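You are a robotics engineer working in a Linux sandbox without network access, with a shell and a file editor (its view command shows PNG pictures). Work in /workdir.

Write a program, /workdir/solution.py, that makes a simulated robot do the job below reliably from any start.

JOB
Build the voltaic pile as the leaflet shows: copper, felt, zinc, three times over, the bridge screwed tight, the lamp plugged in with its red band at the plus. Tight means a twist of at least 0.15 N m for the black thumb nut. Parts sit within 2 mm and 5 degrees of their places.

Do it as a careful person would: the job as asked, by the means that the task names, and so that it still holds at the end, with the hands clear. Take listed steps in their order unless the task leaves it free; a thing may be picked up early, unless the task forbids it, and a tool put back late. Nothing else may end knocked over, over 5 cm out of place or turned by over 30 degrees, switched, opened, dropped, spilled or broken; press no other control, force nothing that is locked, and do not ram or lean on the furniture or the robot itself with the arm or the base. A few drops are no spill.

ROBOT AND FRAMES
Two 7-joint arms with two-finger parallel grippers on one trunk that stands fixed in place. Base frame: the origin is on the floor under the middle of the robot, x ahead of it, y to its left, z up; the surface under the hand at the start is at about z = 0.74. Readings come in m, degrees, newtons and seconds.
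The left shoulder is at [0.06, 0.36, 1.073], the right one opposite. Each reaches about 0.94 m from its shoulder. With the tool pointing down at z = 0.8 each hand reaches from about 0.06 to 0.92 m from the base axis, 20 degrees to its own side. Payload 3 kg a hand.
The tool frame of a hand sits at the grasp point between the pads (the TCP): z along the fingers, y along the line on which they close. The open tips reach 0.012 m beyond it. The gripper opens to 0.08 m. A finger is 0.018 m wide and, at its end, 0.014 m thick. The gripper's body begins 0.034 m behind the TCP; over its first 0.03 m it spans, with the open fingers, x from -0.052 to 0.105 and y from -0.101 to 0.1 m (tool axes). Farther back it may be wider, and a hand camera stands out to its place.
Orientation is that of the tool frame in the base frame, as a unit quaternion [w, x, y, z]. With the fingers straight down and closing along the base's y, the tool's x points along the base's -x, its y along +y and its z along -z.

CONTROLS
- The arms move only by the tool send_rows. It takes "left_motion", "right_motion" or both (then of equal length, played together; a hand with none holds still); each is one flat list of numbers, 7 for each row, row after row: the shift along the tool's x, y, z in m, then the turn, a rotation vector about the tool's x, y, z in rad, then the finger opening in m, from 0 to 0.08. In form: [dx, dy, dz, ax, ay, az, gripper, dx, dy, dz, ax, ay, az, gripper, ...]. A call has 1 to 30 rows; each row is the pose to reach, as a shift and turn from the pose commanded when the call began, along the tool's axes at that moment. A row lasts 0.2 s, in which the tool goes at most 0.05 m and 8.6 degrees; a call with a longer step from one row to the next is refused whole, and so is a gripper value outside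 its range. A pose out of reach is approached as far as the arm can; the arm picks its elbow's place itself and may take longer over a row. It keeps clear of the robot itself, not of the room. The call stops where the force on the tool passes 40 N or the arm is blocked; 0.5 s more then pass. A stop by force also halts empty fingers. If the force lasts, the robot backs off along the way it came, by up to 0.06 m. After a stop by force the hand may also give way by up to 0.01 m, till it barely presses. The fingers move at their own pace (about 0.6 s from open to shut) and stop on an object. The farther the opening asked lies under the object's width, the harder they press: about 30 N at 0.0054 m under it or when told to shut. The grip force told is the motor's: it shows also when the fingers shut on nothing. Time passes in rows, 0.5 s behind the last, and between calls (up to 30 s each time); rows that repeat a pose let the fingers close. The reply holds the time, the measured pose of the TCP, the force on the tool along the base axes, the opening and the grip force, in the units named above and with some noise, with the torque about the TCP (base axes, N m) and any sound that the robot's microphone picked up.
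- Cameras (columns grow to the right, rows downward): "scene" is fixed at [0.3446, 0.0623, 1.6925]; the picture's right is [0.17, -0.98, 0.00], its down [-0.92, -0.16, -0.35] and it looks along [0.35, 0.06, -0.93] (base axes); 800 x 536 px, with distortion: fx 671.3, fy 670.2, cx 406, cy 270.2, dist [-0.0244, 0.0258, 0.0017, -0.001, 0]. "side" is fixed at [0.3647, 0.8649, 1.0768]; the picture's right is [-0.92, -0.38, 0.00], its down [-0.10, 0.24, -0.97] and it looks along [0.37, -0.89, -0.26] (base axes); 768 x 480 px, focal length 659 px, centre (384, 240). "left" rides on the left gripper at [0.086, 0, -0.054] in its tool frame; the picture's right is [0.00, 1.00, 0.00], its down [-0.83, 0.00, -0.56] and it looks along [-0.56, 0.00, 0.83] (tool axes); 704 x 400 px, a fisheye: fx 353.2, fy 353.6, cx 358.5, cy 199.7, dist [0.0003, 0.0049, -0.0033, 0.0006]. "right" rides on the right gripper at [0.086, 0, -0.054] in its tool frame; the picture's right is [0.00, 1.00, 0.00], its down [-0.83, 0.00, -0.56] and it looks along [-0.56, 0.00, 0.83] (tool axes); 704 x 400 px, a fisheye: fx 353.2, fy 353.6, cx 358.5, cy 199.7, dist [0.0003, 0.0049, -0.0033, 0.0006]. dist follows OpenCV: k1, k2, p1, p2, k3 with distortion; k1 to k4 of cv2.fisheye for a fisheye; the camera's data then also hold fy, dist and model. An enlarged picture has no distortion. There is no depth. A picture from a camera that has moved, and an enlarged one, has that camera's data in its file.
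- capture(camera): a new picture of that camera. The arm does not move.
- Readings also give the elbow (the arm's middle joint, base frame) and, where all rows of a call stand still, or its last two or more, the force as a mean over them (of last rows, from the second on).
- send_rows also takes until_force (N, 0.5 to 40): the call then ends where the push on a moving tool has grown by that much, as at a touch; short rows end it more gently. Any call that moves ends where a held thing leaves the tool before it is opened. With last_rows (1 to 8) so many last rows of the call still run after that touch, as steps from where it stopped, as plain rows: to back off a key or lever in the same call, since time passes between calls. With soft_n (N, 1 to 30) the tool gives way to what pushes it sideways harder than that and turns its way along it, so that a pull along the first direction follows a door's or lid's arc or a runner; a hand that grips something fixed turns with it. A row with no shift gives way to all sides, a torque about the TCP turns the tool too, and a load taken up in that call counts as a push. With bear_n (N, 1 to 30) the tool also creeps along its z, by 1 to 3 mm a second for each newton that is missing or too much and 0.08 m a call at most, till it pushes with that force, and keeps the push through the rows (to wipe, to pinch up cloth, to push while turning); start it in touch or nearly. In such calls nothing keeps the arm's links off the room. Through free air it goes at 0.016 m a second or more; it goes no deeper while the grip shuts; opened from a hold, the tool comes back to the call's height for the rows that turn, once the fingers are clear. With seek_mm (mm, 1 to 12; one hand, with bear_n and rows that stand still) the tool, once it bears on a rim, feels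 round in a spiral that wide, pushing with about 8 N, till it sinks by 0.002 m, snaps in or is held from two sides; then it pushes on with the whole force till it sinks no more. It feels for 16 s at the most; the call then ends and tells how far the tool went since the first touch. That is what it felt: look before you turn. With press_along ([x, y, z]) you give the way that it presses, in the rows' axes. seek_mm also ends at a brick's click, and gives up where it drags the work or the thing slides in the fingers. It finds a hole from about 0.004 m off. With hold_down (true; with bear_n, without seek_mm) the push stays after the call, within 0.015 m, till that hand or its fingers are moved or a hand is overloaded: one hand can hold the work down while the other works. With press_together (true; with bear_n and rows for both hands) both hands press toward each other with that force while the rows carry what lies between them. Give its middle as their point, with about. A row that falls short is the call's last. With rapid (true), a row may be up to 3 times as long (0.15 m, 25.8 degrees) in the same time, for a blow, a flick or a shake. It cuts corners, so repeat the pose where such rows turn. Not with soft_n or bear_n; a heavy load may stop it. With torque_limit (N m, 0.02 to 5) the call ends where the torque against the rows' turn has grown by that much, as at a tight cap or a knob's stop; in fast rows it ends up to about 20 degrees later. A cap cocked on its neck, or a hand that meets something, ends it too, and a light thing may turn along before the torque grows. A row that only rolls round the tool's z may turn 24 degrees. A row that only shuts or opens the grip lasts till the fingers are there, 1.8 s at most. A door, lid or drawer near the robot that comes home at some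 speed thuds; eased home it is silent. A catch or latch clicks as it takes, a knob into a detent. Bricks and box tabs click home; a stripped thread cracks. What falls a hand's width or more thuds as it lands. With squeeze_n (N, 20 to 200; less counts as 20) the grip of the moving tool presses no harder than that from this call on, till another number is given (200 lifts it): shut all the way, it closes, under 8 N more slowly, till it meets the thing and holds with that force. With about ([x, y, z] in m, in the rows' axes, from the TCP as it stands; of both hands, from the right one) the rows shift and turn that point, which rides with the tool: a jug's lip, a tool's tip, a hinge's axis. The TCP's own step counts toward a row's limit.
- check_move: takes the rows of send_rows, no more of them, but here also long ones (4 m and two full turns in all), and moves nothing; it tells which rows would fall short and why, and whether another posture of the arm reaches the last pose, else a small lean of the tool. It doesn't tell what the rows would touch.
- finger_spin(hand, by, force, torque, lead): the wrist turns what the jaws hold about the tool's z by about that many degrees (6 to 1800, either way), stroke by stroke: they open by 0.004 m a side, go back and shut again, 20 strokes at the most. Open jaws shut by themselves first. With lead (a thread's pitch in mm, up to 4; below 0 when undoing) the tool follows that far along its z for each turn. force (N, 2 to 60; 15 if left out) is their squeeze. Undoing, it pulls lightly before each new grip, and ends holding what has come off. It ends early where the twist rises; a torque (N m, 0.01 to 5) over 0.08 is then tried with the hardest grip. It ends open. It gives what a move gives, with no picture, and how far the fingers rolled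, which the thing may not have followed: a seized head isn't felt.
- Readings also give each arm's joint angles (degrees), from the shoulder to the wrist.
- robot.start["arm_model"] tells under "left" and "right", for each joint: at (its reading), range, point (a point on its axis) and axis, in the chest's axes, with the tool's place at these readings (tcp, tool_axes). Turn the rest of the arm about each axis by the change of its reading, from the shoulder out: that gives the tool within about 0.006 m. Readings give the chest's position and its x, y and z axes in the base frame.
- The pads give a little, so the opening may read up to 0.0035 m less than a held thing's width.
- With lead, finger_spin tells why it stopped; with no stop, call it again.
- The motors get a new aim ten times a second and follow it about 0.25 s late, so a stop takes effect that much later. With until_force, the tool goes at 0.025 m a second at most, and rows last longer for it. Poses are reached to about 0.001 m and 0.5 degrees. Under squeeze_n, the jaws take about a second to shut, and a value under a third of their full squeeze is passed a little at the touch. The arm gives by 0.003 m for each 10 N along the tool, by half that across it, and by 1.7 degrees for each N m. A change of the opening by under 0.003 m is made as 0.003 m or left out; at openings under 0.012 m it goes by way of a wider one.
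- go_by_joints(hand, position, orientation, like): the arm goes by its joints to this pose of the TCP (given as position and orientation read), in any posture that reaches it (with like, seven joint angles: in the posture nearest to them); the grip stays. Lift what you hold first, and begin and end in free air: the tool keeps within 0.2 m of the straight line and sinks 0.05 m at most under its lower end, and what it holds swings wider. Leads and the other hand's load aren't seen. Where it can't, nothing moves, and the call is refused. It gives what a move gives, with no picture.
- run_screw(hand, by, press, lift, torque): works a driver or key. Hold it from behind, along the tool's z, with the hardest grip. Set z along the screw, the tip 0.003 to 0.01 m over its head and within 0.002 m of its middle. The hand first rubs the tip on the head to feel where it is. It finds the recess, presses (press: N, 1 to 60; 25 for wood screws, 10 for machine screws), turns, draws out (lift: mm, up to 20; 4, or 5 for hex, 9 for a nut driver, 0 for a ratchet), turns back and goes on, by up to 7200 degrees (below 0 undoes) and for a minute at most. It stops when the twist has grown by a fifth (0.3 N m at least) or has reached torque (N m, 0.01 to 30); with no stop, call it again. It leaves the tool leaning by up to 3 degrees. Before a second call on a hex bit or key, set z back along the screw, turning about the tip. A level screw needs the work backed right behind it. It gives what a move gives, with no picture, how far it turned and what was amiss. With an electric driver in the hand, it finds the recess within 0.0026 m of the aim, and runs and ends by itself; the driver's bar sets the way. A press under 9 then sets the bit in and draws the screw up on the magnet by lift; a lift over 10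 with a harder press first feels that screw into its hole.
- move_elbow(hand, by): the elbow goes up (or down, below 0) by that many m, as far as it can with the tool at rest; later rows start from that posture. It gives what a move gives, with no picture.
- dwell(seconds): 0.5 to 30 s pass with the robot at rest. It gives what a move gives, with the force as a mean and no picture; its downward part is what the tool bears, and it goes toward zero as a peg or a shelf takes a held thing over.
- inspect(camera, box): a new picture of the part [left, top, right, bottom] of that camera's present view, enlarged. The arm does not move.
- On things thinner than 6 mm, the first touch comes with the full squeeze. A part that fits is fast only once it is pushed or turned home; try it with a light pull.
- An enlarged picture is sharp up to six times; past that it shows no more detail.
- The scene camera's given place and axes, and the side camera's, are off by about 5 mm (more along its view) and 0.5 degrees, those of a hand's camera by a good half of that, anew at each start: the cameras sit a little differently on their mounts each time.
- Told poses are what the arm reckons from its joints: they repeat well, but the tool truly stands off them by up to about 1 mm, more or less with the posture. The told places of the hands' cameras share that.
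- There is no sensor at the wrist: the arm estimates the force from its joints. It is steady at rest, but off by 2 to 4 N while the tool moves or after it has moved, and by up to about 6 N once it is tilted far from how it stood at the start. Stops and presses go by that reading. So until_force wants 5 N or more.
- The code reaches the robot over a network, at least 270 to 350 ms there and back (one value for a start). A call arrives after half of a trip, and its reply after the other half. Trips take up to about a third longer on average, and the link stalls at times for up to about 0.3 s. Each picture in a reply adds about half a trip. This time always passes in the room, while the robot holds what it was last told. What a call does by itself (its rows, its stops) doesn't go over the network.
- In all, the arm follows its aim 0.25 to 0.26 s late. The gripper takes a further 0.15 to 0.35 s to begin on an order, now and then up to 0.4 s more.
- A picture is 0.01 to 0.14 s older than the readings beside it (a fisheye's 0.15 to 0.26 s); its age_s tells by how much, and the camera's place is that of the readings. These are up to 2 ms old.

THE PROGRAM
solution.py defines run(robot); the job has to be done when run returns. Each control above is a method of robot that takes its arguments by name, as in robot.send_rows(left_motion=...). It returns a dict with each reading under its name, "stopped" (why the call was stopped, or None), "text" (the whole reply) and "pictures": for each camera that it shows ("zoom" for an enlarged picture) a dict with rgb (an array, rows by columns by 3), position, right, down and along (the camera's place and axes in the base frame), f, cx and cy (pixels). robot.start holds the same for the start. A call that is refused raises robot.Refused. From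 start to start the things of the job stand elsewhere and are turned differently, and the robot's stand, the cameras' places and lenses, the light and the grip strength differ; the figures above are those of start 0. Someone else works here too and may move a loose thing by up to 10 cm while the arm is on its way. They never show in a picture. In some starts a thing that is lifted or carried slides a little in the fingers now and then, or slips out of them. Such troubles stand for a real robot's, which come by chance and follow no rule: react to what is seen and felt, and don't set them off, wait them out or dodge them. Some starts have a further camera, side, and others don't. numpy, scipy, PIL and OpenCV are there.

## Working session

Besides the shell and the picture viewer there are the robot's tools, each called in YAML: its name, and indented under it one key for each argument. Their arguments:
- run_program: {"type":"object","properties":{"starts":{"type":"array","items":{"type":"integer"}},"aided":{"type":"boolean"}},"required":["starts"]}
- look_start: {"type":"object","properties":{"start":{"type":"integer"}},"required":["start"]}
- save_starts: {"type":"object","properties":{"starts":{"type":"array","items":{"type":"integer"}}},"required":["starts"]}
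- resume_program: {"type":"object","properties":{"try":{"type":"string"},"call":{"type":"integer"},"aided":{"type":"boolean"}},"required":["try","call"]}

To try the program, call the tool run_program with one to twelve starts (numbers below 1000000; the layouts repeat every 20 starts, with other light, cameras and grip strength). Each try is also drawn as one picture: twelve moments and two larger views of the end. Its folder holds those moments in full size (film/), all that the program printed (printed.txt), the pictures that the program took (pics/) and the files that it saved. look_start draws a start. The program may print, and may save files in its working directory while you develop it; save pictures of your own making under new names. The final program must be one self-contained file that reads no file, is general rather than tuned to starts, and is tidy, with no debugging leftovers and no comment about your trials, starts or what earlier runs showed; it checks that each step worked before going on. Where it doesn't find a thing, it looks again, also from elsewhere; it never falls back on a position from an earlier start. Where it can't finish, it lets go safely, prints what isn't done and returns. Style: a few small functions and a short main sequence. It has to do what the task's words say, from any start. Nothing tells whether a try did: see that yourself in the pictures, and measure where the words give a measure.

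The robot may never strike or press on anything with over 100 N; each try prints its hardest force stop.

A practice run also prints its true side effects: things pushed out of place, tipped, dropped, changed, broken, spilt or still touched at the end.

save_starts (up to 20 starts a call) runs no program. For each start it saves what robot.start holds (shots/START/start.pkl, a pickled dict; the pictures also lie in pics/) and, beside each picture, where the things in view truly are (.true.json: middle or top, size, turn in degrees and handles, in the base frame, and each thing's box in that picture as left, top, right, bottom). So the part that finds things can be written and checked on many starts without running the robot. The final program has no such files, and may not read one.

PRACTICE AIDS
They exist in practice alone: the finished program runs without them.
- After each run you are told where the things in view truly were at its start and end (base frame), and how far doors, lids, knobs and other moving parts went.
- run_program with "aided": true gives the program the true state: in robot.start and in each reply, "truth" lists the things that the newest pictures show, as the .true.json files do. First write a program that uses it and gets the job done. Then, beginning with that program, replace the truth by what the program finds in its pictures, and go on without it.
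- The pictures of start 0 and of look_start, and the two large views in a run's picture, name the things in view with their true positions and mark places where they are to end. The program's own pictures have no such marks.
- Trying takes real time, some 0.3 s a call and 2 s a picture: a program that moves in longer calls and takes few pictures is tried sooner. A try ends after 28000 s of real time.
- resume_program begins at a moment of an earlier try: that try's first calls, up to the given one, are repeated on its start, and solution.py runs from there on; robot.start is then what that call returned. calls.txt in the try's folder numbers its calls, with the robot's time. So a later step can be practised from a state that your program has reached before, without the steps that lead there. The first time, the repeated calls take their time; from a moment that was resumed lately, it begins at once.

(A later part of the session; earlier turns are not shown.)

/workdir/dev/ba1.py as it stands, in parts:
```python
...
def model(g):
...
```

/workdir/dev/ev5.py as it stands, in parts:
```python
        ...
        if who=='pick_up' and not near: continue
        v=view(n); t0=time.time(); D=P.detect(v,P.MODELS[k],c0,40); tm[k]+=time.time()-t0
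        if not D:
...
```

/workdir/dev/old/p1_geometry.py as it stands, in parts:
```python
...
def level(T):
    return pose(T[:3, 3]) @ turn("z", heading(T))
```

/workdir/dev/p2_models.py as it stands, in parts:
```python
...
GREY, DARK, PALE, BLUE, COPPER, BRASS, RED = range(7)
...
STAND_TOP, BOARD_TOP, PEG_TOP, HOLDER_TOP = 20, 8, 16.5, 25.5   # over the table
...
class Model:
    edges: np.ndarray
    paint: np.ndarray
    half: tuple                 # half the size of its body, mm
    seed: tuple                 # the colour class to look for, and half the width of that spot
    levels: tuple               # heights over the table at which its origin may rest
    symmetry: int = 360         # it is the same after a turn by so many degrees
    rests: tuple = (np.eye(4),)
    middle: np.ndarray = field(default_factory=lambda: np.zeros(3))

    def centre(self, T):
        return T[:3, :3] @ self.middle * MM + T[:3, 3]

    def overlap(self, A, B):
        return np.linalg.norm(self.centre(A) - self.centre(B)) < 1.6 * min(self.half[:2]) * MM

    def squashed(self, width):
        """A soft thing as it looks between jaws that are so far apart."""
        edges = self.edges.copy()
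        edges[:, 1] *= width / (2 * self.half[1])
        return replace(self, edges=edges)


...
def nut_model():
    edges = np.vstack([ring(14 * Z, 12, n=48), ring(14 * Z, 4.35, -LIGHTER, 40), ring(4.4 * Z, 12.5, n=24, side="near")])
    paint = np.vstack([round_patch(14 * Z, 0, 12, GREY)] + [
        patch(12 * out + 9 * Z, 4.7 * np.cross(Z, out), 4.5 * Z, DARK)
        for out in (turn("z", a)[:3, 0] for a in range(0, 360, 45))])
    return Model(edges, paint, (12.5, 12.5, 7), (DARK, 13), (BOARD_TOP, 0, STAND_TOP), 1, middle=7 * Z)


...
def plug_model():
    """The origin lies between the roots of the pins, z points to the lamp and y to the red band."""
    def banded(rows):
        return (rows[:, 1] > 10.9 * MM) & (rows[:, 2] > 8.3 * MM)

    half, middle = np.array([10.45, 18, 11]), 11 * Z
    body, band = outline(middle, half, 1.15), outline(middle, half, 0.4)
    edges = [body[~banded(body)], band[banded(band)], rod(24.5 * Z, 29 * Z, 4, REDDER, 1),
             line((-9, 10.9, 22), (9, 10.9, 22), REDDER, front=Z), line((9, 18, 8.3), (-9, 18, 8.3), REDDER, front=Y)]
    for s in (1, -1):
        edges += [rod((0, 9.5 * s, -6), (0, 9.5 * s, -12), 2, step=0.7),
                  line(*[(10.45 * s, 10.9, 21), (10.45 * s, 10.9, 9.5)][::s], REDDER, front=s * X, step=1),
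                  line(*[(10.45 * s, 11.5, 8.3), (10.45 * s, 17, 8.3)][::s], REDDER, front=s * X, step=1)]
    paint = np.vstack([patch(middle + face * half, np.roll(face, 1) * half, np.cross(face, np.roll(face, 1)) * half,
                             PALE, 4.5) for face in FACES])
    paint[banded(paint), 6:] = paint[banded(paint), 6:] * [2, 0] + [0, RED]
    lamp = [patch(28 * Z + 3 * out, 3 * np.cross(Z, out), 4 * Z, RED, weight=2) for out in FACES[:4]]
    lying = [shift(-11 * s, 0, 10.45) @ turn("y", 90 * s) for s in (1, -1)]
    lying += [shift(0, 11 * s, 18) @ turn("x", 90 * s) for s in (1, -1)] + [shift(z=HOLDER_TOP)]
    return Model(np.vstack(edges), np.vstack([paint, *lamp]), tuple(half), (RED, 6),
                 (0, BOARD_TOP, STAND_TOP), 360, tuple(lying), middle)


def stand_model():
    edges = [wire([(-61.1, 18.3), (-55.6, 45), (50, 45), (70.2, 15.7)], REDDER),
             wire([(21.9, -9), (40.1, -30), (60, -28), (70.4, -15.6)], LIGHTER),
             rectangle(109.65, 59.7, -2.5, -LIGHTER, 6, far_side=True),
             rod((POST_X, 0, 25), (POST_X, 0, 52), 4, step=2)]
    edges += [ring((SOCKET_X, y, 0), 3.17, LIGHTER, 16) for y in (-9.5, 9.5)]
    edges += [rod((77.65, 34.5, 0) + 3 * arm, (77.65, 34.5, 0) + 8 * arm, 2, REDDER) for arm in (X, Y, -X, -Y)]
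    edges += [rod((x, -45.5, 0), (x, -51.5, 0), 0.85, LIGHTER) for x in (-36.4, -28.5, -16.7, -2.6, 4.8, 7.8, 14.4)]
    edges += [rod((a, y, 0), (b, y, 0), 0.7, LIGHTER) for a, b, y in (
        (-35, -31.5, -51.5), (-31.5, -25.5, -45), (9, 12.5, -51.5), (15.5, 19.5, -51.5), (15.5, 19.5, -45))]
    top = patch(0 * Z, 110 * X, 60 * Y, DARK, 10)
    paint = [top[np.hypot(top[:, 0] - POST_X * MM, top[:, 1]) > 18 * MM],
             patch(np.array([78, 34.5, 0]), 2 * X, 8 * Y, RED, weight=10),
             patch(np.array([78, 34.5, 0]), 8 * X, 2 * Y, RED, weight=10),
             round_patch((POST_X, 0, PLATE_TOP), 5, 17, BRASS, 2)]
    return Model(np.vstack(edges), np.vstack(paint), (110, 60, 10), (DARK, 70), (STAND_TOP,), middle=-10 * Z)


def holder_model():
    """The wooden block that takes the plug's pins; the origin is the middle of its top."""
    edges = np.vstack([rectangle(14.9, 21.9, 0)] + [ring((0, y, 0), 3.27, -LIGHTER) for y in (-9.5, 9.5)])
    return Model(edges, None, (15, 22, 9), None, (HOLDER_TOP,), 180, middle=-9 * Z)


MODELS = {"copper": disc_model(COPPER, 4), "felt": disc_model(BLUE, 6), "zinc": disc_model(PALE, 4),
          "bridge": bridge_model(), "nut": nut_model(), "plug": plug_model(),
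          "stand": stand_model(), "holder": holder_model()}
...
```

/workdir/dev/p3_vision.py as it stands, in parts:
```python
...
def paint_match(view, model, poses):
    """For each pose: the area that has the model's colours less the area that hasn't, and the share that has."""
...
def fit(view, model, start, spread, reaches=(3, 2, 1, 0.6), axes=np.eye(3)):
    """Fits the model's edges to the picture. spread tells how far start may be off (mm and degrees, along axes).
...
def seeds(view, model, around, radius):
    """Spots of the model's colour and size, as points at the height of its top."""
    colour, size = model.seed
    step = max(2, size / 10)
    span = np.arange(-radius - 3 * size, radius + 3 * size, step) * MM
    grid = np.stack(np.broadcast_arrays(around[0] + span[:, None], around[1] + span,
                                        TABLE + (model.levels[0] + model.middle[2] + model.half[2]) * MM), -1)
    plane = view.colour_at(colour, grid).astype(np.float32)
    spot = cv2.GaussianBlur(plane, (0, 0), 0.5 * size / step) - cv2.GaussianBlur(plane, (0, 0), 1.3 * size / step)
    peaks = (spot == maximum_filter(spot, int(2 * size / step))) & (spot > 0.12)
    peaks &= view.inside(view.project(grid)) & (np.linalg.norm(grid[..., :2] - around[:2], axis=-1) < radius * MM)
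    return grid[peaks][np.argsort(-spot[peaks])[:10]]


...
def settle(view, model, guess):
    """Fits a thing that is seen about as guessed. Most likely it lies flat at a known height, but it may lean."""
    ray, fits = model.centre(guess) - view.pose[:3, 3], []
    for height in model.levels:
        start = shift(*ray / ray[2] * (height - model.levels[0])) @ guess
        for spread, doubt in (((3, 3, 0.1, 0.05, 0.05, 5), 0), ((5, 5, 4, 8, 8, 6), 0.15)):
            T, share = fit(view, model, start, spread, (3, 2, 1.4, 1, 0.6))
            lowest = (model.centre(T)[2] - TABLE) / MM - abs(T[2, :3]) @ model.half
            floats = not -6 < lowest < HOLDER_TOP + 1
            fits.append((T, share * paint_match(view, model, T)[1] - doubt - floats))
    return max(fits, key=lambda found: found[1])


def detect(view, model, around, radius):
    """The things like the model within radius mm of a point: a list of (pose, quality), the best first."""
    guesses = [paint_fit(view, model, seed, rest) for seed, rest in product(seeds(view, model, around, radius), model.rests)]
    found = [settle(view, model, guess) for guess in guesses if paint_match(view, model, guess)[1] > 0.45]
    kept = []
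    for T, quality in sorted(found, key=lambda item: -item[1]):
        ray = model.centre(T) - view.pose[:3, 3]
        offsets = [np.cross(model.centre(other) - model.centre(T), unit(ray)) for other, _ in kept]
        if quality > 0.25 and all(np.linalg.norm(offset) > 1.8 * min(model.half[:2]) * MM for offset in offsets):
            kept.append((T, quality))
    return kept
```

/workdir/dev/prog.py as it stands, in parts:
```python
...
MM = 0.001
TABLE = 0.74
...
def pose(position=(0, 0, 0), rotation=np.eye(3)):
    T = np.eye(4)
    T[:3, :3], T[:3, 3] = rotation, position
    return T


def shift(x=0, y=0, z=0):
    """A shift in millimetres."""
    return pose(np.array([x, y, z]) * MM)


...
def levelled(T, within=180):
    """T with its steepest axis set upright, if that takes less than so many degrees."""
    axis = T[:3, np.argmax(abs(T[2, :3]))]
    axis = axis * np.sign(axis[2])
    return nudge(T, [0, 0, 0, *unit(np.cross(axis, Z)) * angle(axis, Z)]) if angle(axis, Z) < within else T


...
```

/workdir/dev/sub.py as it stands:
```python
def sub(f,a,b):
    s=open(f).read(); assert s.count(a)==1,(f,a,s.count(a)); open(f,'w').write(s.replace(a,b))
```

View /workdir/v/a.png

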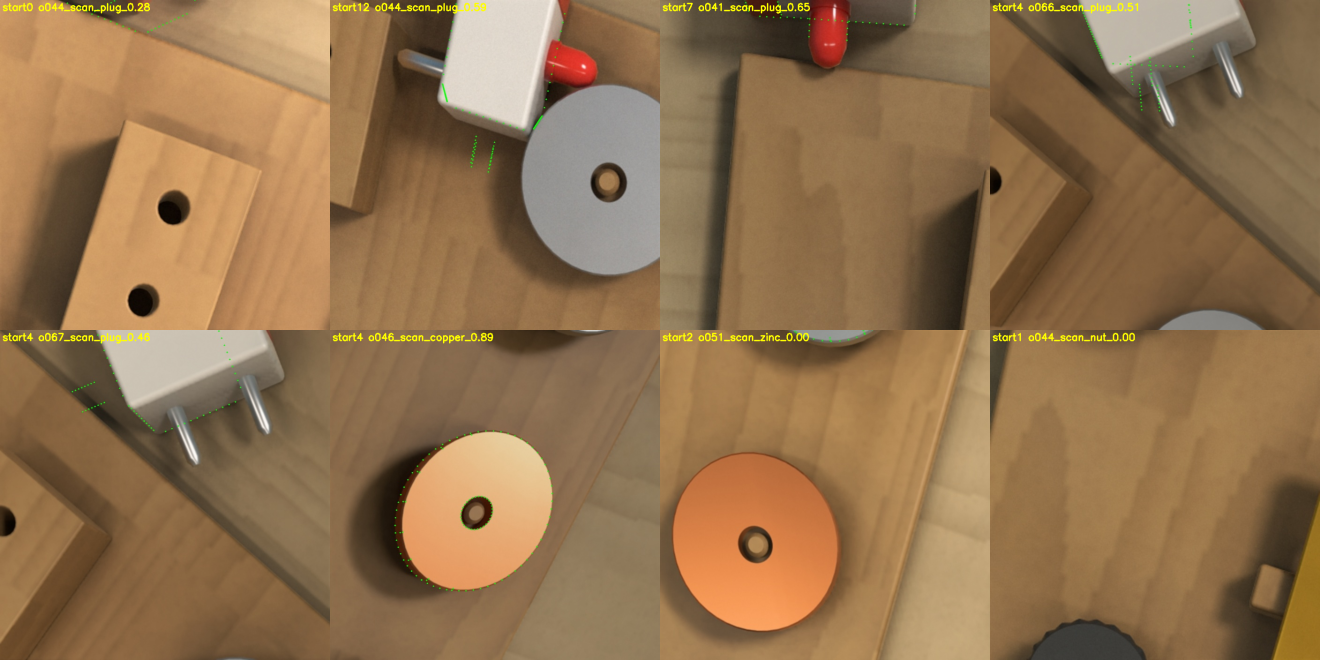

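```bash
cd /workdir; for s in 029_start7 029_start9 029_start4; do echo $s; awk '/==== step/{f=($0~/felt/)} f' runs/$s/log.txt | grep -E "check_load|thread|grip<close|PRINT|left the" | cut -c1-190 | head -24; done
```

```text
029_start7
[96 187s] L grip<close_on [807.2 195.2 767.7] F [-1.0, -0.4, -0.1] o 35.5 40.2     E301
[97 188s] L grip<close_on [807.2 195.2 767.7] F [-0.9, -0.4, 0.0] o 41.5 3.8     E301
[101 197s]   fit check_load felt [671.3 -92.5 857.7] y-75.1 t0.2 q0.98 p0.96 d [ 0.2  0.1 -0.1  0.2  0.1 -0. ]
[101 197s]   fit check_load felt [671.4 -92.7 857.6] y-75.0 t0.3 q0.98 p0.96 d [ 0.  -0.1 -0.1  0.   0.  -0. ]
[105 208s] L thread<slip_on [671.2 -93.5 788.4] F [-1.1, 0.0, 1.4] o 41.5 3.7 {'until_force': 10}    E187
[151 307s] L grip<close_on [652.6 247.4 768. ] F [-1.1, 0.5, 0.9] o 35.5 40.0     E322
[152 309s] L grip<close_on [652.6 247.3 767.9] F [-1.1, 0.5, 0.8] o 41.5 3.6     E322
[156 318s]   fit check_load felt [670.9 -92.6 856.8] y-74.7 t0.1 q0.97 p0.96 d [ 0.5  0.3 -0.3  0.1  0.4 -0. ]
[156 318s]   fit check_load felt [670.9 -92.8 856.6] y-74.7 t0.5 q0.98 p0.96 d [ 0.1 -0.2 -0.1  0.   0.  -0. ]
[160 328s] L thread<slip_on [670.7 -92.9 798. ] F [-1.0, 0.9, 1.0] o 41.5 3.9 {'until_force': 10}    E188
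[209 429s] R grip<close_on [ 819.8 -232.3  766.7] F [0.1, -1.0, -0.6] o 35.5 39.6     E-309
[210 431s] R grip<close_on [ 819.9 -232.4  766.7] F [0.2, -0.9, -0.7] o 41.5 3.0     E-309
[214 439s]   fit check_load felt [672.3 -94.7 856.4] y75.5 t0.1 q0.95 p0.96 d [ 1.1 -0.4 -0.4 -0.1  0.1  0. ]
[214 439s]   fit check_load felt [672.3 -94.6 856.3] y75.5 t0.1 q0.96 p0.96 d [ 0.   0.1 -0.  -0.   0.   0. ]
[218 448s] R thread<slip_on [670.8 -91.9 809.9] F [-0.7, 1.1, 0.6] o 41.5 3.2 {'until_force': 10}    E-272
029_start9
[91 177s] L grip<close_on [663.8 456.6 767.4] F [1.2, 0.0, 0.8] o 35.9 39.1     E412
[92 179s] L grip<close_on [663.8 456.6 767.4] F [1.4, 0.1, 0.7] o 41.8 3.8     E412
[96 188s]   fit check_load felt [788.  115.8 858.2] y-66.2 t0.3 q0.96 p0.96 d [ 0.3 -0.4  0.   0.1 -0.   0. ]
[96 188s]   fit check_load felt [788.  115.7 858.2] y-66.2 t0.4 q0.96 p0.96 d [ 0.  -0.1 -0.1  0.  -0.   0. ]
[100 199s] L thread<slip_on [788.2 115.9 788.1] F [1.3, 0.5, -0.5] o 41.7 3.2 {'until_force': 10}    E280
[146 296s] L grip<close_on [810.6 388.3 767.4] F [1.0, -1.9, -0.5] o 35.9 38.0     E382
[147 298s] L grip<close_on [810.6 388.3 767.4] F [1.0, -1.9, -0.5] o 41.8 3.5     E382
[151 307s]   fit check_load felt [788.  116.  857.6] y-66.5 t0.2 q0.97 p0.96 d [ 0.  -0.3  0.   0.1 -0.2  0. ]
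[151 307s]   fit check_load felt [788.  116.  857.6] y-66.5 t0.3 q0.97 p0.96 d [-0.  0.  0.  0. -0.  0.]
[155 317s] L thread<slip_on [787.9 116.6 797.5] F [1.0, 0.1, 1.8] o 41.7 3.3 {'until_force': 10}    E282
[201 414s] L grip<close_on [804.5 -18.8 767.1] F [3.1, -0.1, 0.9] o 35.5 37.2     E218
[202 416s] L grip<close_on [804.5 -18.8 767.1] F [3.1, -0.1, 0.8] o 41.7 3.7     E218
[206 423s]   fit check_load felt [788.8 115.1 857.4] y-66.6 t0.2 q0.85 p0.97 d [ 0.2 -0.5  0.1 -0.1 -0.2 -0. ]
[206 423s]   fit check_load felt [788.8 115.2 857.5] y-66.6 t0.2 q0.86 p0.97 d [-0.1  0.1  0.  -0.  -0.   0. ]
[210 433s] L thread<slip_on [786.7 118.9 813.4] F [1.0, -0.6, -1.2] o 41.7 3.6 {'until_force': 10}    E340
029_start4
[113 186s] L grip<close_on [697.7 380.4 768.2] F [-0.9, -1.6, 1.0] o 36.0 37.6     E365
[114 187s] L grip<close_on [697.7 380.4 768.2] F [-0.9, -1.6, 1.0] o 41.8 4.0     E365
[118 195s]   fit check_load felt [571.  211.3 856.9] y-63.3 t0.5 q0.95 p0.96 d [ 0.3 -0.2 -0.2 -0.  -0.1  0. ]
[118 195s]   fit check_load felt [571.  211.3 856.9] y-63.3 t0.4 q0.95 p0.96 d [-0.   0.1  0.  -0.  -0.   0. ]
[122 206s] L thread<slip_on [570.6 210.2 788.7] F [-0.9, -0.9, -0.6] o 41.8 3.2 {'until_force': 10}    E314
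[173 321s] L grip<close_on [552.3 456.1 769. ] F [-0.9, -0.5, 0.4] o 36.0 41.5     E397
[174 322s] L grip<close_on [552.3 456.1 769. ] F [-0.8, -0.6, 0.4] o 41.8 3.8     E397
[178 331s]   fit check_load felt [570.8 210.8 857.3] y-63.2 t0.2 q0.96 p0.96 d [ 0.3 -0.1 -0.6  0.1  0.1  0. ]
[178 331s]   fit check_load felt [570.9 210.7 857.2] y-63.2 t0.1 q0.96 p0.96 d [ 0.  -0.1 -0.1  0.   0.  -0. ]
[182 340s] L thread<slip_on [569.8 211.3 798.4] F [-0.3, 0.6, 0.1] o 41.8 3.3 {'until_force': 10}    E320
[233 440s] R grip<close_on [702.9 -25.7 767.5] F [0.9, -0.4, 2.6] o 35.5 41.2     E-233
[234 441s] R grip<close_on [702.9 -25.7 767.5] F [0.8, -0.4, 2.6] o 41.5 4.4     E-233
[238 450s]   fit check_load felt [569.  211.2 851.4] y85.6 t0.4 q0.95 p0.96 d [-1.4  0.3 -5.1 -0.3  0.1 -1. ]
[238 450s]   fit check_load felt [569.  211.5 851.2] y86.6 t0.3 q0.94 p0.96 d [ 0.   0.3 -0.2 -0.  -0.  -0. ]
[242 459s] R thread<slip_on [570.6 209.9 813.8] F [1.6, -0.3, 1.3] o 41.5 3.3 {'until_force': 10}    E-147
```

```bash
cd /workdir; grep -h "screw_on" runs/029_start1/log.txt runs/029_start7/log.txt | cut -c1-290; cat dev/x6.py; cat runs/030_start1/printed.txt | cut -c1-600 | head -30
```

```text
[293 550s] R approach<screw_on [514.  171.  848.3] F [-1.0, 0.2, 0.4] o 25.0 26.7 {'until_force': 12}    E-168
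[294 552s] R approach<screw_on [513.5 170.9 835.6] F [0.6, -1.6, -0.2] o 25.0 26.1 {'until_force': 12}    E-166
[295 554s] R screw_on<install [513.6 170.9 831.8] F [0.4, 0.5, -0.2] o 25.0 27.5 {'until_force': 6} stopped in row 7 (right hand): the force on the tool changed by as much as was asked; the commanded pose now l   E-165
[296 617s] R screw_on<install [514.1 168.9 830.3] F [-1.6, 0.4, -0.3] o 38.9 0.1 {'by': 1800, 'force': 15, 'torque': 0.25, 'lead': 1.25}   1060.0 E-131
[297 678s] R screw_on<install [513.7 170.2 829.7] F [0.4, -1.2, -1.1] o 38.9 0.1 {'by': 1800, 'force': 15, 'torque': 0.25, 'lead': 1.25}   900.0 E-133
[298 726s] R screw_on<install [513.6 170.3 828.8] F [-0.3, 0.0, -2.5] o 38.6 0.0 {'by': 1800, 'force': 15, 'torque': 0.25, 'lead': 1.25} the twist at the wrist rose to the torque asked for  402.0 E-176
[299 786s] R screw_on<install [513.7 170.1 829.1] F [0.1, -0.7, -2.3] o 39.4 0.1 {'by': 1800, 'force': 15, 'torque': 0.25, 'lead': 1.25} the twist at the wrist rose to the torque asked for  326.0 E-185
[317 823s] R approach<screw_on [579.2 134.3 849. ] F [-0.5, -1.0, -0.9] o 24.7 27.5 {'until_force': 12}    E-203
[318 825s] R approach<screw_on [579.4 134.6 836.2] F [-0.1, 0.8, -0.1] o 24.7 27.3 {'until_force': 12}    E-200
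[319 827s] R screw_on<install [578.8 134.6 832.7] F [1.2, 1.1, 0.5] o 24.5 27.3 {'until_force': 6} stopped in row 7 (right hand): the force on the tool changed by as much as was asked; the commanded pose now l   E-199
[320 890s] R screw_on<install [579.1 133.4 831.2] F [-0.4, 0.8, 0.1] o 38.6 0.0 {'by': 1800, 'force': 15, 'torque': 0.25, 'lead': 1.25}   1060.0 E-146
[321 952s] R screw_on<install [578.7 134.2 829.5] F [0.0, 1.0, -1.6] o 38.6 0.1 {'by': 1800, 'force': 15, 'torque': 0.25, 'lead': 1.25}   900.0 E-144
[322 1017s] R screw_on<install [578.4 133.5 828.7] F [-0.6, -0.3, -1.9] o 38.4 0.1 {'by': 1800, 'force': 15, 'torque': 0.25, 'lead': 1.25} the twist at the wrist rose to the torque asked for  447.0 E-228
[323 1088s] R screw_on<install [579.2 132.6 828.6] F [0.5, -0.2, -1.0] o 38.9 0.0 {'by': 1800, 'force': 15, 'torque': 0.25, 'lead': 1.25}   911.0 E-185
[324 1125s] R screw_on<install [578.4 133.  829. ] F [-0.4, 0.7, -0.2] o 38.4 0.1 {'by': 1800, 'force': 15, 'torque': 0.25, 'lead': 1.25} the twist at the wrist rose to the torque asked for  186.0 E-203
[325 1187s] R screw_on<install [578.9 130.2 829.4] F [-1.1, -0.4, 0.1] o 38.9 0.1 {'by': 1800, 'force': 15, 'torque': 0.25, 'lead': 1.25}   900.0 E-144
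[326 1225s] R screw_on<install [578.1 130.9 829.9] F [0.0, -0.1, -0.9] o 38.6 0.0 {'by': 1800, 'force': 15, 'torque': 0.25, 'lead': 1.25} the twist at the wrist rose to the torque asked for  210.0 E-190
[327 1285s] R screw_on<install [578.1 131.2 829.9] F [0.7, -0.9, -1.1] o 38.9 0.0 {'by': 1800, 'force': 15, 'torque': 0.25, 'lead': 1.25}   637.0 E-178
[280 569s] R approach<screw_on [670.5 -92.4 848.8] F [-0.3, 0.7, -0.1] o 24.7 40.2 {'until_force': 12}    E-267
[281 571s] R approach<screw_on [670.5 -93.1 836.1] F [0.5, 0.9, 0.4] o 24.7 39.9 {'until_force': 12}    E-265
[282 573s] R screw_on<install [670.9 -92.6 831.8] F [0.0, 1.0, 0.2] o 24.7 40.2 {'until_force': 6} stopped in row 7 (right hand): the force on the tool changed by as much as was asked; the commanded pose now l   E-265
[283 638s] R screw_on<install [670.6 -93.2 829.6] F [0.4, -1.0, -0.3] o 38.9 0.1 {'by': 1800, 'force': 15, 'torque': 0.25, 'lead': 1.25}   1060.0 E-208
[284 700s] R screw_on<install [670.4 -93.1 827.2] F [-0.1, -0.2, 0.5] o 38.9 0.0 {'by': 1800, 'force': 15, 'torque': 0.25, 'lead': 1.25}   900.0 E-214
[285 726s] R screw_on<install [670.1 -93.4 827. ] F [0.5, 0.6, 1.4] o 38.6 0.1 {'by': 1800, 'force': 15, 'torque': 0.25, 'lead': 1.25} the twist at the wrist rose to the torque asked for  93.0 E-269
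[286 762s] R screw_on<install [669.2 -92.8 826.8] F [-0.7, 0.3, -0.1] o 38.4 0.0 {'by': 1800, 'force': 15, 'torque': 0.25, 'lead': 1.25} the twist at the wrist rose to the torque asked for  125.0 E-283
[320 826s] R approach<screw_on [721.1 -40.4 847.9] F [-0.3, 0.1, 0.1] o 24.2 39.6 {'until_force': 12}    E-262
[321 828s] R approach<screw_on [722.3 -40.  836.4] F [-0.8, -0.8, 0.1] o 24.2 40.4 {'until_force': 12}    E-260
[322 830s] R screw_on<install [722.2 -40.1 832. ] F [0.1, 0.0, -0.4] o 24.2 40.2 {'until_force': 6} stopped in row 7 (right hand): the force on the tool changed by as much as was asked; the commanded pose now l   E-260
[323 895s] R screw_on<install [722.2 -40.2 828.5] F [-0.3, 1.0, -0.1] o 38.6 0.0 {'by': 1800, 'force': 15, 'torque': 0.25, 'lead': 1.25}   1060.0 E-200
[324 958s] R screw_on<install [721.7 -40.5 825. ] F [-1.5, 0.9, -0.2] o 38.9 0.1 {'by': 1800, 'force': 15, 'torque': 0.25, 'lead': 1.25}   900.0 E-202
[325 992s] R screw_on<install [721.2 -40.5 825.2] F [-0.6, -0.3, -0.1] o 38.6 0.1 {'by': 1800, 'force': 15, 'torque': 0.25, 'lead': 1.25} the twist at the wrist rose to the torque asked for  82.0 E-236
[326 1029s] R screw_on<install [721.4 -40.2 826.2] F [-0.1, 0.6, -0.5] o 39.4 0.1 {'by': 1800, 'force': 15, 'torque': 0.25, 'lead': 1.25} the twist at the wrist rose to the torque asked for  93.0 E-267

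def bare(robot,side):
    a=Arm.__new__(Arm); a.robot,a.side,a.sign=robot,side,1 if side=='left' else -1
    a.shoulder=np.array([.06,.36*a.sign,1.073]); a.base,a.fix,a.wood=np.eye(4),np.eye(4),None
    a.load=a.held=None; a.note(robot.start); a.jaws=a.opening
    return a
def run(robot):
    a=bare(robot,'right'); 
    def tell(w): print(w,show(a.pose),'o%.1f'%a.opening,a.reply['right_ft_force'],a.reply['right_ft_torque'],(a.reply['stopped'] or '')[:60],a.reply.get('fingers rolled',''))
    tell('start')
    hand=a.pose.copy(); hand[:3,3]=[.5790,.1345,.8327-.0075]; hand=levelled(hand)
    for rep in range(4):
        a.jaws=38; a.move(hand,5,until_force=8); tell('at')
        a.grip(0); tell('grip')
        a.send([a.pose@turn('z',2*i) for i in range(1,21)],a.pose,torque_limit=(.2,.2,.25,.3)[rep]); tell('turn')
        a.note(robot.dwell(seconds=1)); tell('dwell')
        a.grip(38); tell('open')
    for f in (40,40,15):
        a.move(hand,5,until_force=8)
        a.note(robot.finger_spin(hand='right',by=120,force=f,torque=.22,lead=1.25)); a.jaws=a.opening; tell(f'spin {f}')
    print(a.reply['text'][-500:])
    a.rise(60)
start [578.2 133.6 828.8] y-176.8 t179.6 o38.4 [-0.6, -0.3, -1.9] [0.01, 0.07, 0.01] the twist at the wrist rose to the torque asked for 447.0
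at [578.8 134.5 824.6] y-176.8 t179.7 o38.4 [-1.5, 0.7, -1.0] [-0.03, -0.09, 0.0]  
grip [578.8 133.9 824.7] y-176.8 t179.8 o24.7 [-1.0, -2.5, 0.7] [-0.1, 0.0, 0.0]  
turn [579.2 133.8 824.6] y168.1 t179.7 o25.0 [-0.2, -1.1, -0.6] [0.32, -0.23, -0.05] stopped in row 9 (right hand): the torque grew by the amount 
dwell [579.2 133.7 824.6] y168.2 t179.6 o24.7 [0.5, 0.4, -0.5] [0.11, -0.04, 0.02]  
open [579.2 133.8 824.6] y168.3 t179.7 o37.9 [0.1, -0.3, 0.2] [0.13, -0.11, 0.02]  
at [579.2 134.4 824.9] y-177.1 t179.8 o37.9 [0.5, -1.0, -1.2] [0.34, 0.17, -0.05]  
grip [579.3 134.  825. ] y-177.1 t179.9 o24.7 [-1.0, -4.2, -0.3] [0.5, 0.06, 0.03]  
turn [579.1 134.  825. ] y-177.4 t180.0 o24.7 [0.5, 0.3, -1.2] [-0.01, 0.05, -0.13] stopped in row 2 (right hand): the torque grew by the amount 
dwell [579.1 134.  825. ] y-177.3 t180.0 o24.7 [0.7, -0.3, -1.0] [0.2, 0.12, -0.04]  
open [579.1 134.  824.9] y-177.3 t180.0 o37.7 [0.5, 0.7, -1.0] [0.21, 0.07, -0.08]  
at [579.1 134.  824.9] y-176.7 t180.0 o37.7 [-0.7, 1.1, -1.0] [0.14, -0.08, -0.09]  
grip [579.7 134.2 825. ] y-176.7 t179.9 o24.7 [-0.4, -1.9, -1.8] [0.45, -0.05, -0.03]  
turn [579.7 134.1 825. ] y-178.9 t179.8 o24.7 [-3.0, -1.9, 1.0] [0.08, -0.22, -0.04] stopped in row 3 (right hand): the torque grew by the amount 
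dwell [579.7 134.1 825. ] y-178.6 t179.9 o24.7 [-3.2, -1.0, 0.9] [0.1, -0.21, 0.11]  
open [579.7 134.2 825. ] y-178.6 t179.8 o37.7 [-2.3, 0.5, -0.1] [0.17, -0.25, 0.04]  
at [578.8 134.4 825.2] y-176.7 t179.8 o37.7 [0.5, 1.3, -0.8] [0.2, -0.01, -0.14]  
grip [578.8 134.  825.2] y-176.7 t179.8 o24.7 [-0.3, -1.8, -0.8] [0.42, -0.07, -0.13]  
turn [579.3 134.  825.5] y177.0 t179.8 o24.2 [0.8, 1.2, -0.7] [0.01, -0.1, -0.07] stopped in row 4 (right hand): the torque grew by the amount 
dwell [579.3 134.  825.5] y177.1 t179.8 o24.2 [0.8, -0.2, -0.3] [-0.23, 0.0, -0.04]  
open [579.3 134.  825.5] y177.1 t179.8 o38.4 [0.7, -1.0, -1.3] [0.03, -0.05, -0.07]  
spin 40 [579.3 134.2 825.7] y-178.4 t179.9 o38.4 [0.2, 2.1, -2.3] [0.11, -0.02, 0.06] the twist at the wrist rose to the torque asked for 2.0
spin 40 [579.6 134.2 825.1] y-178.4 t179.8 o38.6 [0.4, 0.3, -1.4] [0.1, 0.07, -0.14] the twist at the wrist rose to the torque asked for 1.0
spin 15 [578.7 133.5 824.6] y61.8 t179.9 o39.1 [-0.6, 1.2, -1.6] [0.12, -0.08, -0.13]  120.0
048, 0.3361, 1.3803]
right_position: [0.5787, 0.1335, 0.8246]
right_orientation: [0.0, -0.514, 0.858, -0.001]
right_ft_force: [-0.6, 1.2, -1.6]
right_mean force: [-0.9, 1.29, -1.63]
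right_ft_torque: [0.12, -0.08, -0.13]
```

```bash
cd /workdir; for s in 027_start3 029_start1 029_start2 029_start12 029_start4 029_start7 029_start9; do echo $s; awk '/==== step/{f=($0~/felt/)} f' runs/$s/log.txt | grep -E " [LR] " | sed -E 's/.*\] ([LR]) (\S+) .* o (\S+) (\S+) (.*)/\3:\4/' | awk -F: '$1<45' | tr '\n' ' '; echo; done;  grep -h -B3 -A6 "left the\|held thing" runs/029*/log.txt | cut -c1-220 | head -50
```

```text
027_start3
41.4:4.8 41.4:4.6 41.4:4.9 41.4:4.6 41.4:4.0 41.4:3.9 41.4:4.7 41.4:4.9 41.4:4.4 41.4:4.3 41.4:4.6 41.4:4.5 41.4:5.4 41.0:4.3 41.4:4.4 41.4:4.0 41.4:4.5 41.4:4.4 41.4:5.1 41.4:4.7 43.6:13.1 
029_start1
36.7:26.4 42.0:3.2 42.0:3.0 42.0:2.8 42.0:3.4 42.0:3.5 42.0:2.9 42.0:2.8 36.5:26.4 41.8:2.9 41.8:3.0 41.8:3.2 41.8:2.6 41.8:3.0 41.8:2.7 41.8:3.2 37.2:24.1 41.0:1.4 42.0:2.6 42.0:3.1 42.0:3.1 42.0:3.1 42.0:3.0 42.0:2.9 
029_start2
36.4:31.8 41.1:1.2 42.0:2.7 42.0:2.7 42.0:2.8 42.0:3.1 42.0:2.8 42.0:3.0 36.0:32.5 42.0:3.6 41.8:2.2 41.8:2.7 41.8:2.3 41.8:2.6 41.8:2.9 41.8:3.0 36.0:33.5 41.8:2.7 41.8:2.7 41.8:2.8 41.8:2.7 41.8:3.0 41.8:3.3 41.7:2.7 
029_start12
36.0:31.0 37.1:21.9 35.9:37.6 41.2:5.0 41.7:2.9 41.7:3.6 41.7:3.1 41.7:3.3 41.7:3.4 41.7:3.9 41.7:3.5 36.1:31.2 42.0:2.9 37.1:21.9 41.2:0.1 36.3:33.0 40.8:0.6 35.6:37.9 41.5:3.8 41.5:3.2 41.5:3.2 41.5:3.3 41.5:3.8 41.5:2.8 41.5:3.5 36.0:37.4 37.3:22.5 35.7:37.3 41.7:3.6 41.6:3.6 41.6:3.3 41.6:3.6 41.6:3.6 41.6:4.2 41.6:3.5 
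029_start4
36.0:37.6 41.8:4.0 41.8:3.6 41.8:3.9 41.8:3.2 41.8:3.8 41.8:3.5 41.8:3.2 36.0:41.5 41.8:3.8 41.8:3.4 41.8:3.1 41.8:3.0 41.8:2.8 41.8:3.0 41.8:3.3 35.5:41.2 41.5:4.4 41.5:3.6 41.5:3.2 41.5:3.2 41.5:2.9 41.5:3.1 41.5:3.3 
029_start7
35.5:40.2 41.5:3.8 41.5:4.2 41.5:3.1 41.5:3.6 41.5:3.4 41.5:4.0 41.5:3.7 35.5:40.0 41.5:3.6 41.5:3.9 41.5:3.9 41.5:3.7 41.5:3.8 41.5:4.2 41.5:3.9 35.5:39.6 41.5:3.0 41.5:3.1 41.5:3.8 41.5:3.2 41.5:2.8 41.5:3.8 41.5:3.2 
029_start9
35.9:39.1 41.8:3.8 41.7:3.4 41.7:2.9 41.7:3.3 41.7:3.1 41.7:3.4 41.7:3.2 35.9:38.0 41.8:3.5 41.7:3.8 41.7:3.6 41.7:3.3 41.7:3.3 41.7:3.6 41.7:3.3 35.5:37.2 41.7:3.7 41.7:3.4 41.7:3.6 41.7:3.4 41.7:3.7 41.7:3.3 41.7:3.6 
[163 329s] L close_on<pick_up [657.3 274.7 767.1] F [-0.5, -0.7, -1.7] o 52.6 0.0 {'until_force': 8}    E311
[164 332s] L grip<close_on [657.3 274.7 767.1] F [-0.5, -0.5, -1.6] o 36.1 31.2     E311
[165 334s] L grip<close_on [657.3 274.7 767.2] F [-0.4, -0.8, -1.4] o 42.0 2.9     E311
[166 335s] L close_on<pick_up [656.7 274.6 770.3] F [1.3, -1.1, -1.0] o 37.1 21.9  stopped in row 1 (left hand): the held thing left the tool; the commanded pose is now the measured one   E312
[166 335s] STOP felt seat [707.8  35.8 819.6] y-73.5 t179.9
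[167 338s] L travel<hover [655.8 274.5 852.6] F [1.2, 0.0, 1.1] o 41.2 0.1     E320
[167 338s] PRINT Step 5: the part slipped out of the fingers.
[167 338s] ==== step 5 felt
[168 341s] L travel<watch [691.5 269.8 955.1] F [0.1, 0.6, -1.2] o 80.0 0.0     E303
[170 341s]   fit scan felt [656.2 275.8 756.5] y-6.2 t0.0 q0.97 p1.00 d [ 0.  -0.2  0.9 -1.  -0.9  0. ]
--
[271 533s] R close_on<pick_up [ 689.  -351.3  783.2] F [0.1, -0.7, -1.0] o 24.7 34.2     E-357
[271 533s] STOP nut seat [684.7  48.9 825.8] y74.5 t179.9
[272 535s] R travel<hover [ 688.2 -351.   855. ] F [-0.9, -0.2, -1.3] o 24.7 34.4     E-358
[273 537s] R travel<hover [ 687.4 -220.4  860.1] F [0.1, -0.8, -0.1] o 0.0 24.2  stopped in row 5 (right hand): the held thing left the tool; the commanded pose is now the measured one thud  E-318
[273 537s] PRINT Step 11: the part slipped out of the fingers.
[273 537s] ==== step 11 nut
[274 540s] R travel<watch [ 722.9 -350.5  951.3] F [-1.1, -1.5, -0.9] o 80.1 0.1     E-342
[276 540s]   fit scan nut [ 750.2 -343.2  748. ] y-5.2 t0.0 q0.86 p0.82 d [-2.2 -0.6  3.1 -1.9  4.7  0.1]
[277 540s]   fit scan nut [ 687.8 -273.2  748. ] y-3.2 t0.0 q0.87 p0.81 d [ 0.1 -2.4  2.4 -6.6 -1.1  0.1]
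[278 546s] R travel<pick_up [ 750.4 -343.   854.2] F [0.1, -1.3, 0.3] o 33.2 0.1     E-353
```

```bash
cd /workdir/dev; grep -h UNSEATED ../runs/0{27,29}*/printed.txt; grep -h "fit is_seated" ../runs/0{27,29}*/log.txt | awk '{for(i=1;i<=NF;i++) if($i~/^q/){q=substr($i,2);p=substr($(i+1),2)}; print $5,q,p}' | sort -k1,1 -k2,2n | awk '{a[$1]=a[$1]" "$2"/"$3; n[$1]++} END{for(k in a) print k,n[k],substr(a[k],1,130)}'; grep -h "fit is_seated" ../runs/0{27,29}*/log.txt | sed -E 's/.*is_seated (\w+).* d \[(.*)\]/\1 \2/' | awk '{r=sqrt($2*$2+$3*$3); if(r>1.6||$4>1.2||$4<-1.8) print}'
cp -r /workdir/dev /tmp/dev_backup_1815
python3 - <<'E'
from sub import sub
# ---- models
sub('p2_models.py','''    def overlap(self, A, B):
        return np.linalg.norm(self.centre(A) - self.centre(B)) < 1.6 * min(self.half[:2]) * MM
''','''    def level(self, T):
        """How high its body's lowest point is over the table, in mm."""
        return (self.centre(T)[2] - TABLE) / MM - abs(T[2, :3]) @ self.half
''')
sub('p2_models.py',"levels: tuple               # heights over the table at which its origin may rest","levels: tuple               # heights over the table at which it may rest, the likeliest first")
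sub('p2_models.py',"(12.5, 12.5, 7), (DARK, 13)","(12.5, 12.5, 7), (GREY, 13)")
sub('p2_models.py',"(0, BOARD_TOP, STAND_TOP), 360, tuple(lying), middle)","(0, BOARD_TOP, STAND_TOP, HOLDER_TOP), 360, (shift(z=HOLDER_TOP), *lying), middle)")
sub('p2_models.py'," for s in (1, -1)] + [shift(z=HOLDER_TOP)]"," for s in (1, -1)]")
sub('p2_models.py',"(110, 60, 10), (DARK, 70), (STAND_TOP,), middle=-10 * Z)","(110, 60, 10), (DARK, 70), (0,), rests=(shift(z=STAND_TOP),),\n                 middle=-10 * Z)")
sub('p2_models.py',"None, (HOLDER_TOP,), 180, middle=-9 * Z)","None, (BOARD_TOP,), 180, middle=-9 * Z)")
# ---- vision
sub('p3_vision.py',"TABLE + (model.levels[0] + model.middle[2] + model.half[2]) * MM), -1)","TABLE + (model.levels[0] + 2 * model.half[2]) * MM), -1)")
sub('p3_vision.py','''    for height in model.levels:
        start = shift(*ray / ray[2] * (height - model.levels[0])) @ guess
        for spread, doubt in (((3, 3, 0.1, 0.05, 0.05, 5), 0), ((5, 5, 4, 8, 8, 6), 0.15)):
            T, share = fit(view, model, start, spread, (3, 2, 1.4, 1, 0.6))
            lowest = (model.centre(T)[2] - TABLE) / MM - abs(T[2, :3]) @ model.half
            floats = not -6 < lowest < HOLDER_TOP + 1
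            fits.append((T, share * paint_match(view, model, T)[1] - doubt - floats))
''','''    for level in model.levels:
        start = shift(*ray / ray[2] * (level - model.level(guess))) @ guess
        for spread, doubt in (((3, 3, 0.1, 0.05, 0.05, 5), 0), ((5, 5, 4, 8, 8, 6), 0.15)):
            T, share = fit(view, model, start, spread, (3, 2, 1.4, 1, 0.6))
            doubt += 0.03 * (level != model.levels[0]) + (not -6 < model.level(T) < HOLDER_TOP + 1)
            fits.append((T, share * paint_match(view, model, T)[1] - doubt))
''')
sub('p3_vision.py','''def detect(view, model, around, radius):''','''def detect(view, model, around, radius, hints=()):''')
sub('p3_vision.py','''    found = [settle(view, model, guess) for guess in guesses if paint_match(view, model, guess)[1] > 0.45]
''','''    guesses = [guess for guess in guesses if paint_match(view, model, guess)[1] > 0.45] + [levelled(T, 30) for T in hints]
    found = [settle(view, model, guess) for guess in guesses]
''')
sub('ev5.py',"D=P.detect(v,P.MODELS[k],c0,40)","D=P.detect(v,P.MODELS[k],c0,40,[P.pose(c0)] if k in('copper','felt','zinc','nut') else [])")
E
sed -n 1,200p ev2.py
```

```text
UNSEATED nut
zinc 21  0.55/1.00 0.60/0.99 0.62/1.00 0.66/1.00 0.75/1.00 0.75/1.00 0.76/1.00 0.78/1.00 0.79/1.00 0.81/1.00 0.81/1.00 0.82/1.00 0.82/1.00
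nut 14  0.61/0.96 0.76/0.86 0.84/0.82 0.84/0.92 0.85/0.91 0.85/0.94 0.87/0.88 0.88/0.82 0.88/0.85 0.88/0.88 0.89/0.87 0.92/0.75 0.95/0.01
felt 21  0.60/0.90 0.61/0.90 0.69/0.90 0.69/0.90 0.69/0.91 0.70/0.89 0.70/0.90 0.70/0.93 0.72/0.89 0.72/0.90 0.73/0.90 0.75/0.90 0.76/0.90
copper 22  0.53/0.90 0.54/0.89 0.54/0.90 0.57/0.89 0.59/0.90 0.60/0.90 0.63/0.90 0.65/0.88 0.65/0.90 0.65/0.90 0.66/0.89 0.66/0.89 0.66/0.90
bridge 7  0.82/0.98 0.82/1.00 0.85/0.99 0.86/1.00 0.88/0.99 0.88/0.99 0.91/0.96
plug 4  0.42/0.48 0.52/0.65 0.75/0.94 0.78/0.93
copper  0.8 -1.6 -1.6  1.7  0.8  0. 
copper -0.2  2.  -2.1 -0.2  0.1  0. 
bridge  0.3  1.9 -1.2 -0.6  0.2  0.2
copper  0.7 -2.3 -1.5  2.   0.5  0. 
copper  0.5  1.8 -1.7 -1.8  0.5 -0. 
copper  0.8 -2.6 -1.6  2.   0.5  0. 
copper  0.2  1.4 -2.2 -2.2  0.5 -0. 
nut -1.8  0.2  0.  -0.1 -0.1  0. 
copper  1.5 -2.2 -2.1  2.2  0.9  0. 
bridge  0.3 -0.1  1.4  0.1  2.9 -0.5
copper  0.5 -1.7 -1.2  2.6  0.5  0. 
copper  0.3  1.5 -2.  -0.3  0.2  0. 
zinc  0.4  2.1 -2.2 -2.2  0.6  0. 
nut -1.6  0.4 -0.4 -0.1 -0.3  0. 
nut -2.3  1.5  0.5 -0.1  0.1 -0. 
import sys,time,collections,os
from tools import *
import prog as P
from prog import np
KN={'copper':'copper disc','felt':'felt disc','zinc':'zinc disc','bridge':'brass bridge','nut':'black thumb nut','plug':'lamp plug'}
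good=collections.defaultdict(list);bad=collections.defaultdict(list);tm=collections.Counter()
kinds=sys.argv[2:] or KN; ims=[]
for d in sorted(glob.glob(f'../runs/{sys.argv[1]}*')):
    i=int(d.split('start')[1]); TT=truth(i); cal=pickle.load(open(d+'/cal.pkl','rb')); ps=pics(d.split('/')[-1]); ps=[p for p in ps if not p['name'].startswith('000')]
    for h,off in(('left',7),('right',22)):
      for n,(x,y) in enumerate(((.72,.12),(.72,.32),(.55,.32),(.55,.12))):
       c0=np.array([x,y*(1 if h=='left' else -1)+.06,.74])
       for z in (0,1):
        v=P.View(ps[off+2*n+z],*cal[h]); ims.append(ps[off+2*n+z]['rgb'])
        for k in kinds:
            t0=time.time();D=P.detect(v,P.MODELS[k],c0,150);tm[k,z]+=time.time()-t0
            tr=[np.array(t['centre']) for t in TT if t['name']==KN[k]]
            used=set()
            for T,q in D:
                c=P.MODELS[k].centre(T); dd=[np.hypot(*(c-t)[:2]) for t in tr]
                if min(dd)<.012: good[k,z].append(q); used.add(int(np.argmin(dd)))
                else: bad[k,z].append((round(q,2),i,h[0],n,c.round(2).tolist()))
            for j,t in enumerate(tr):
                if j not in used and np.hypot(*(t-c0)[:2])<.13 and v.inside(v.project(t),25): print('MISS',i,h,n,z,k,t,v.project(t).round())
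np.set_printoptions(suppress=True,precision=2)
for k in product(kinds,(0,1)) if 0 else [(k,z) for k in kinds for z in (0,1)]: print(k,len(good[k]),np.percentile(good[k] or [0],[0,5,20,50,100]),'t',round(tm[k],1),'bad',len(bad[k]),[(float(a),*b) for a,*b in sorted(bad[k])[::-1][:3]])
sheet(ims[1::2][:16],4,w=450)
```

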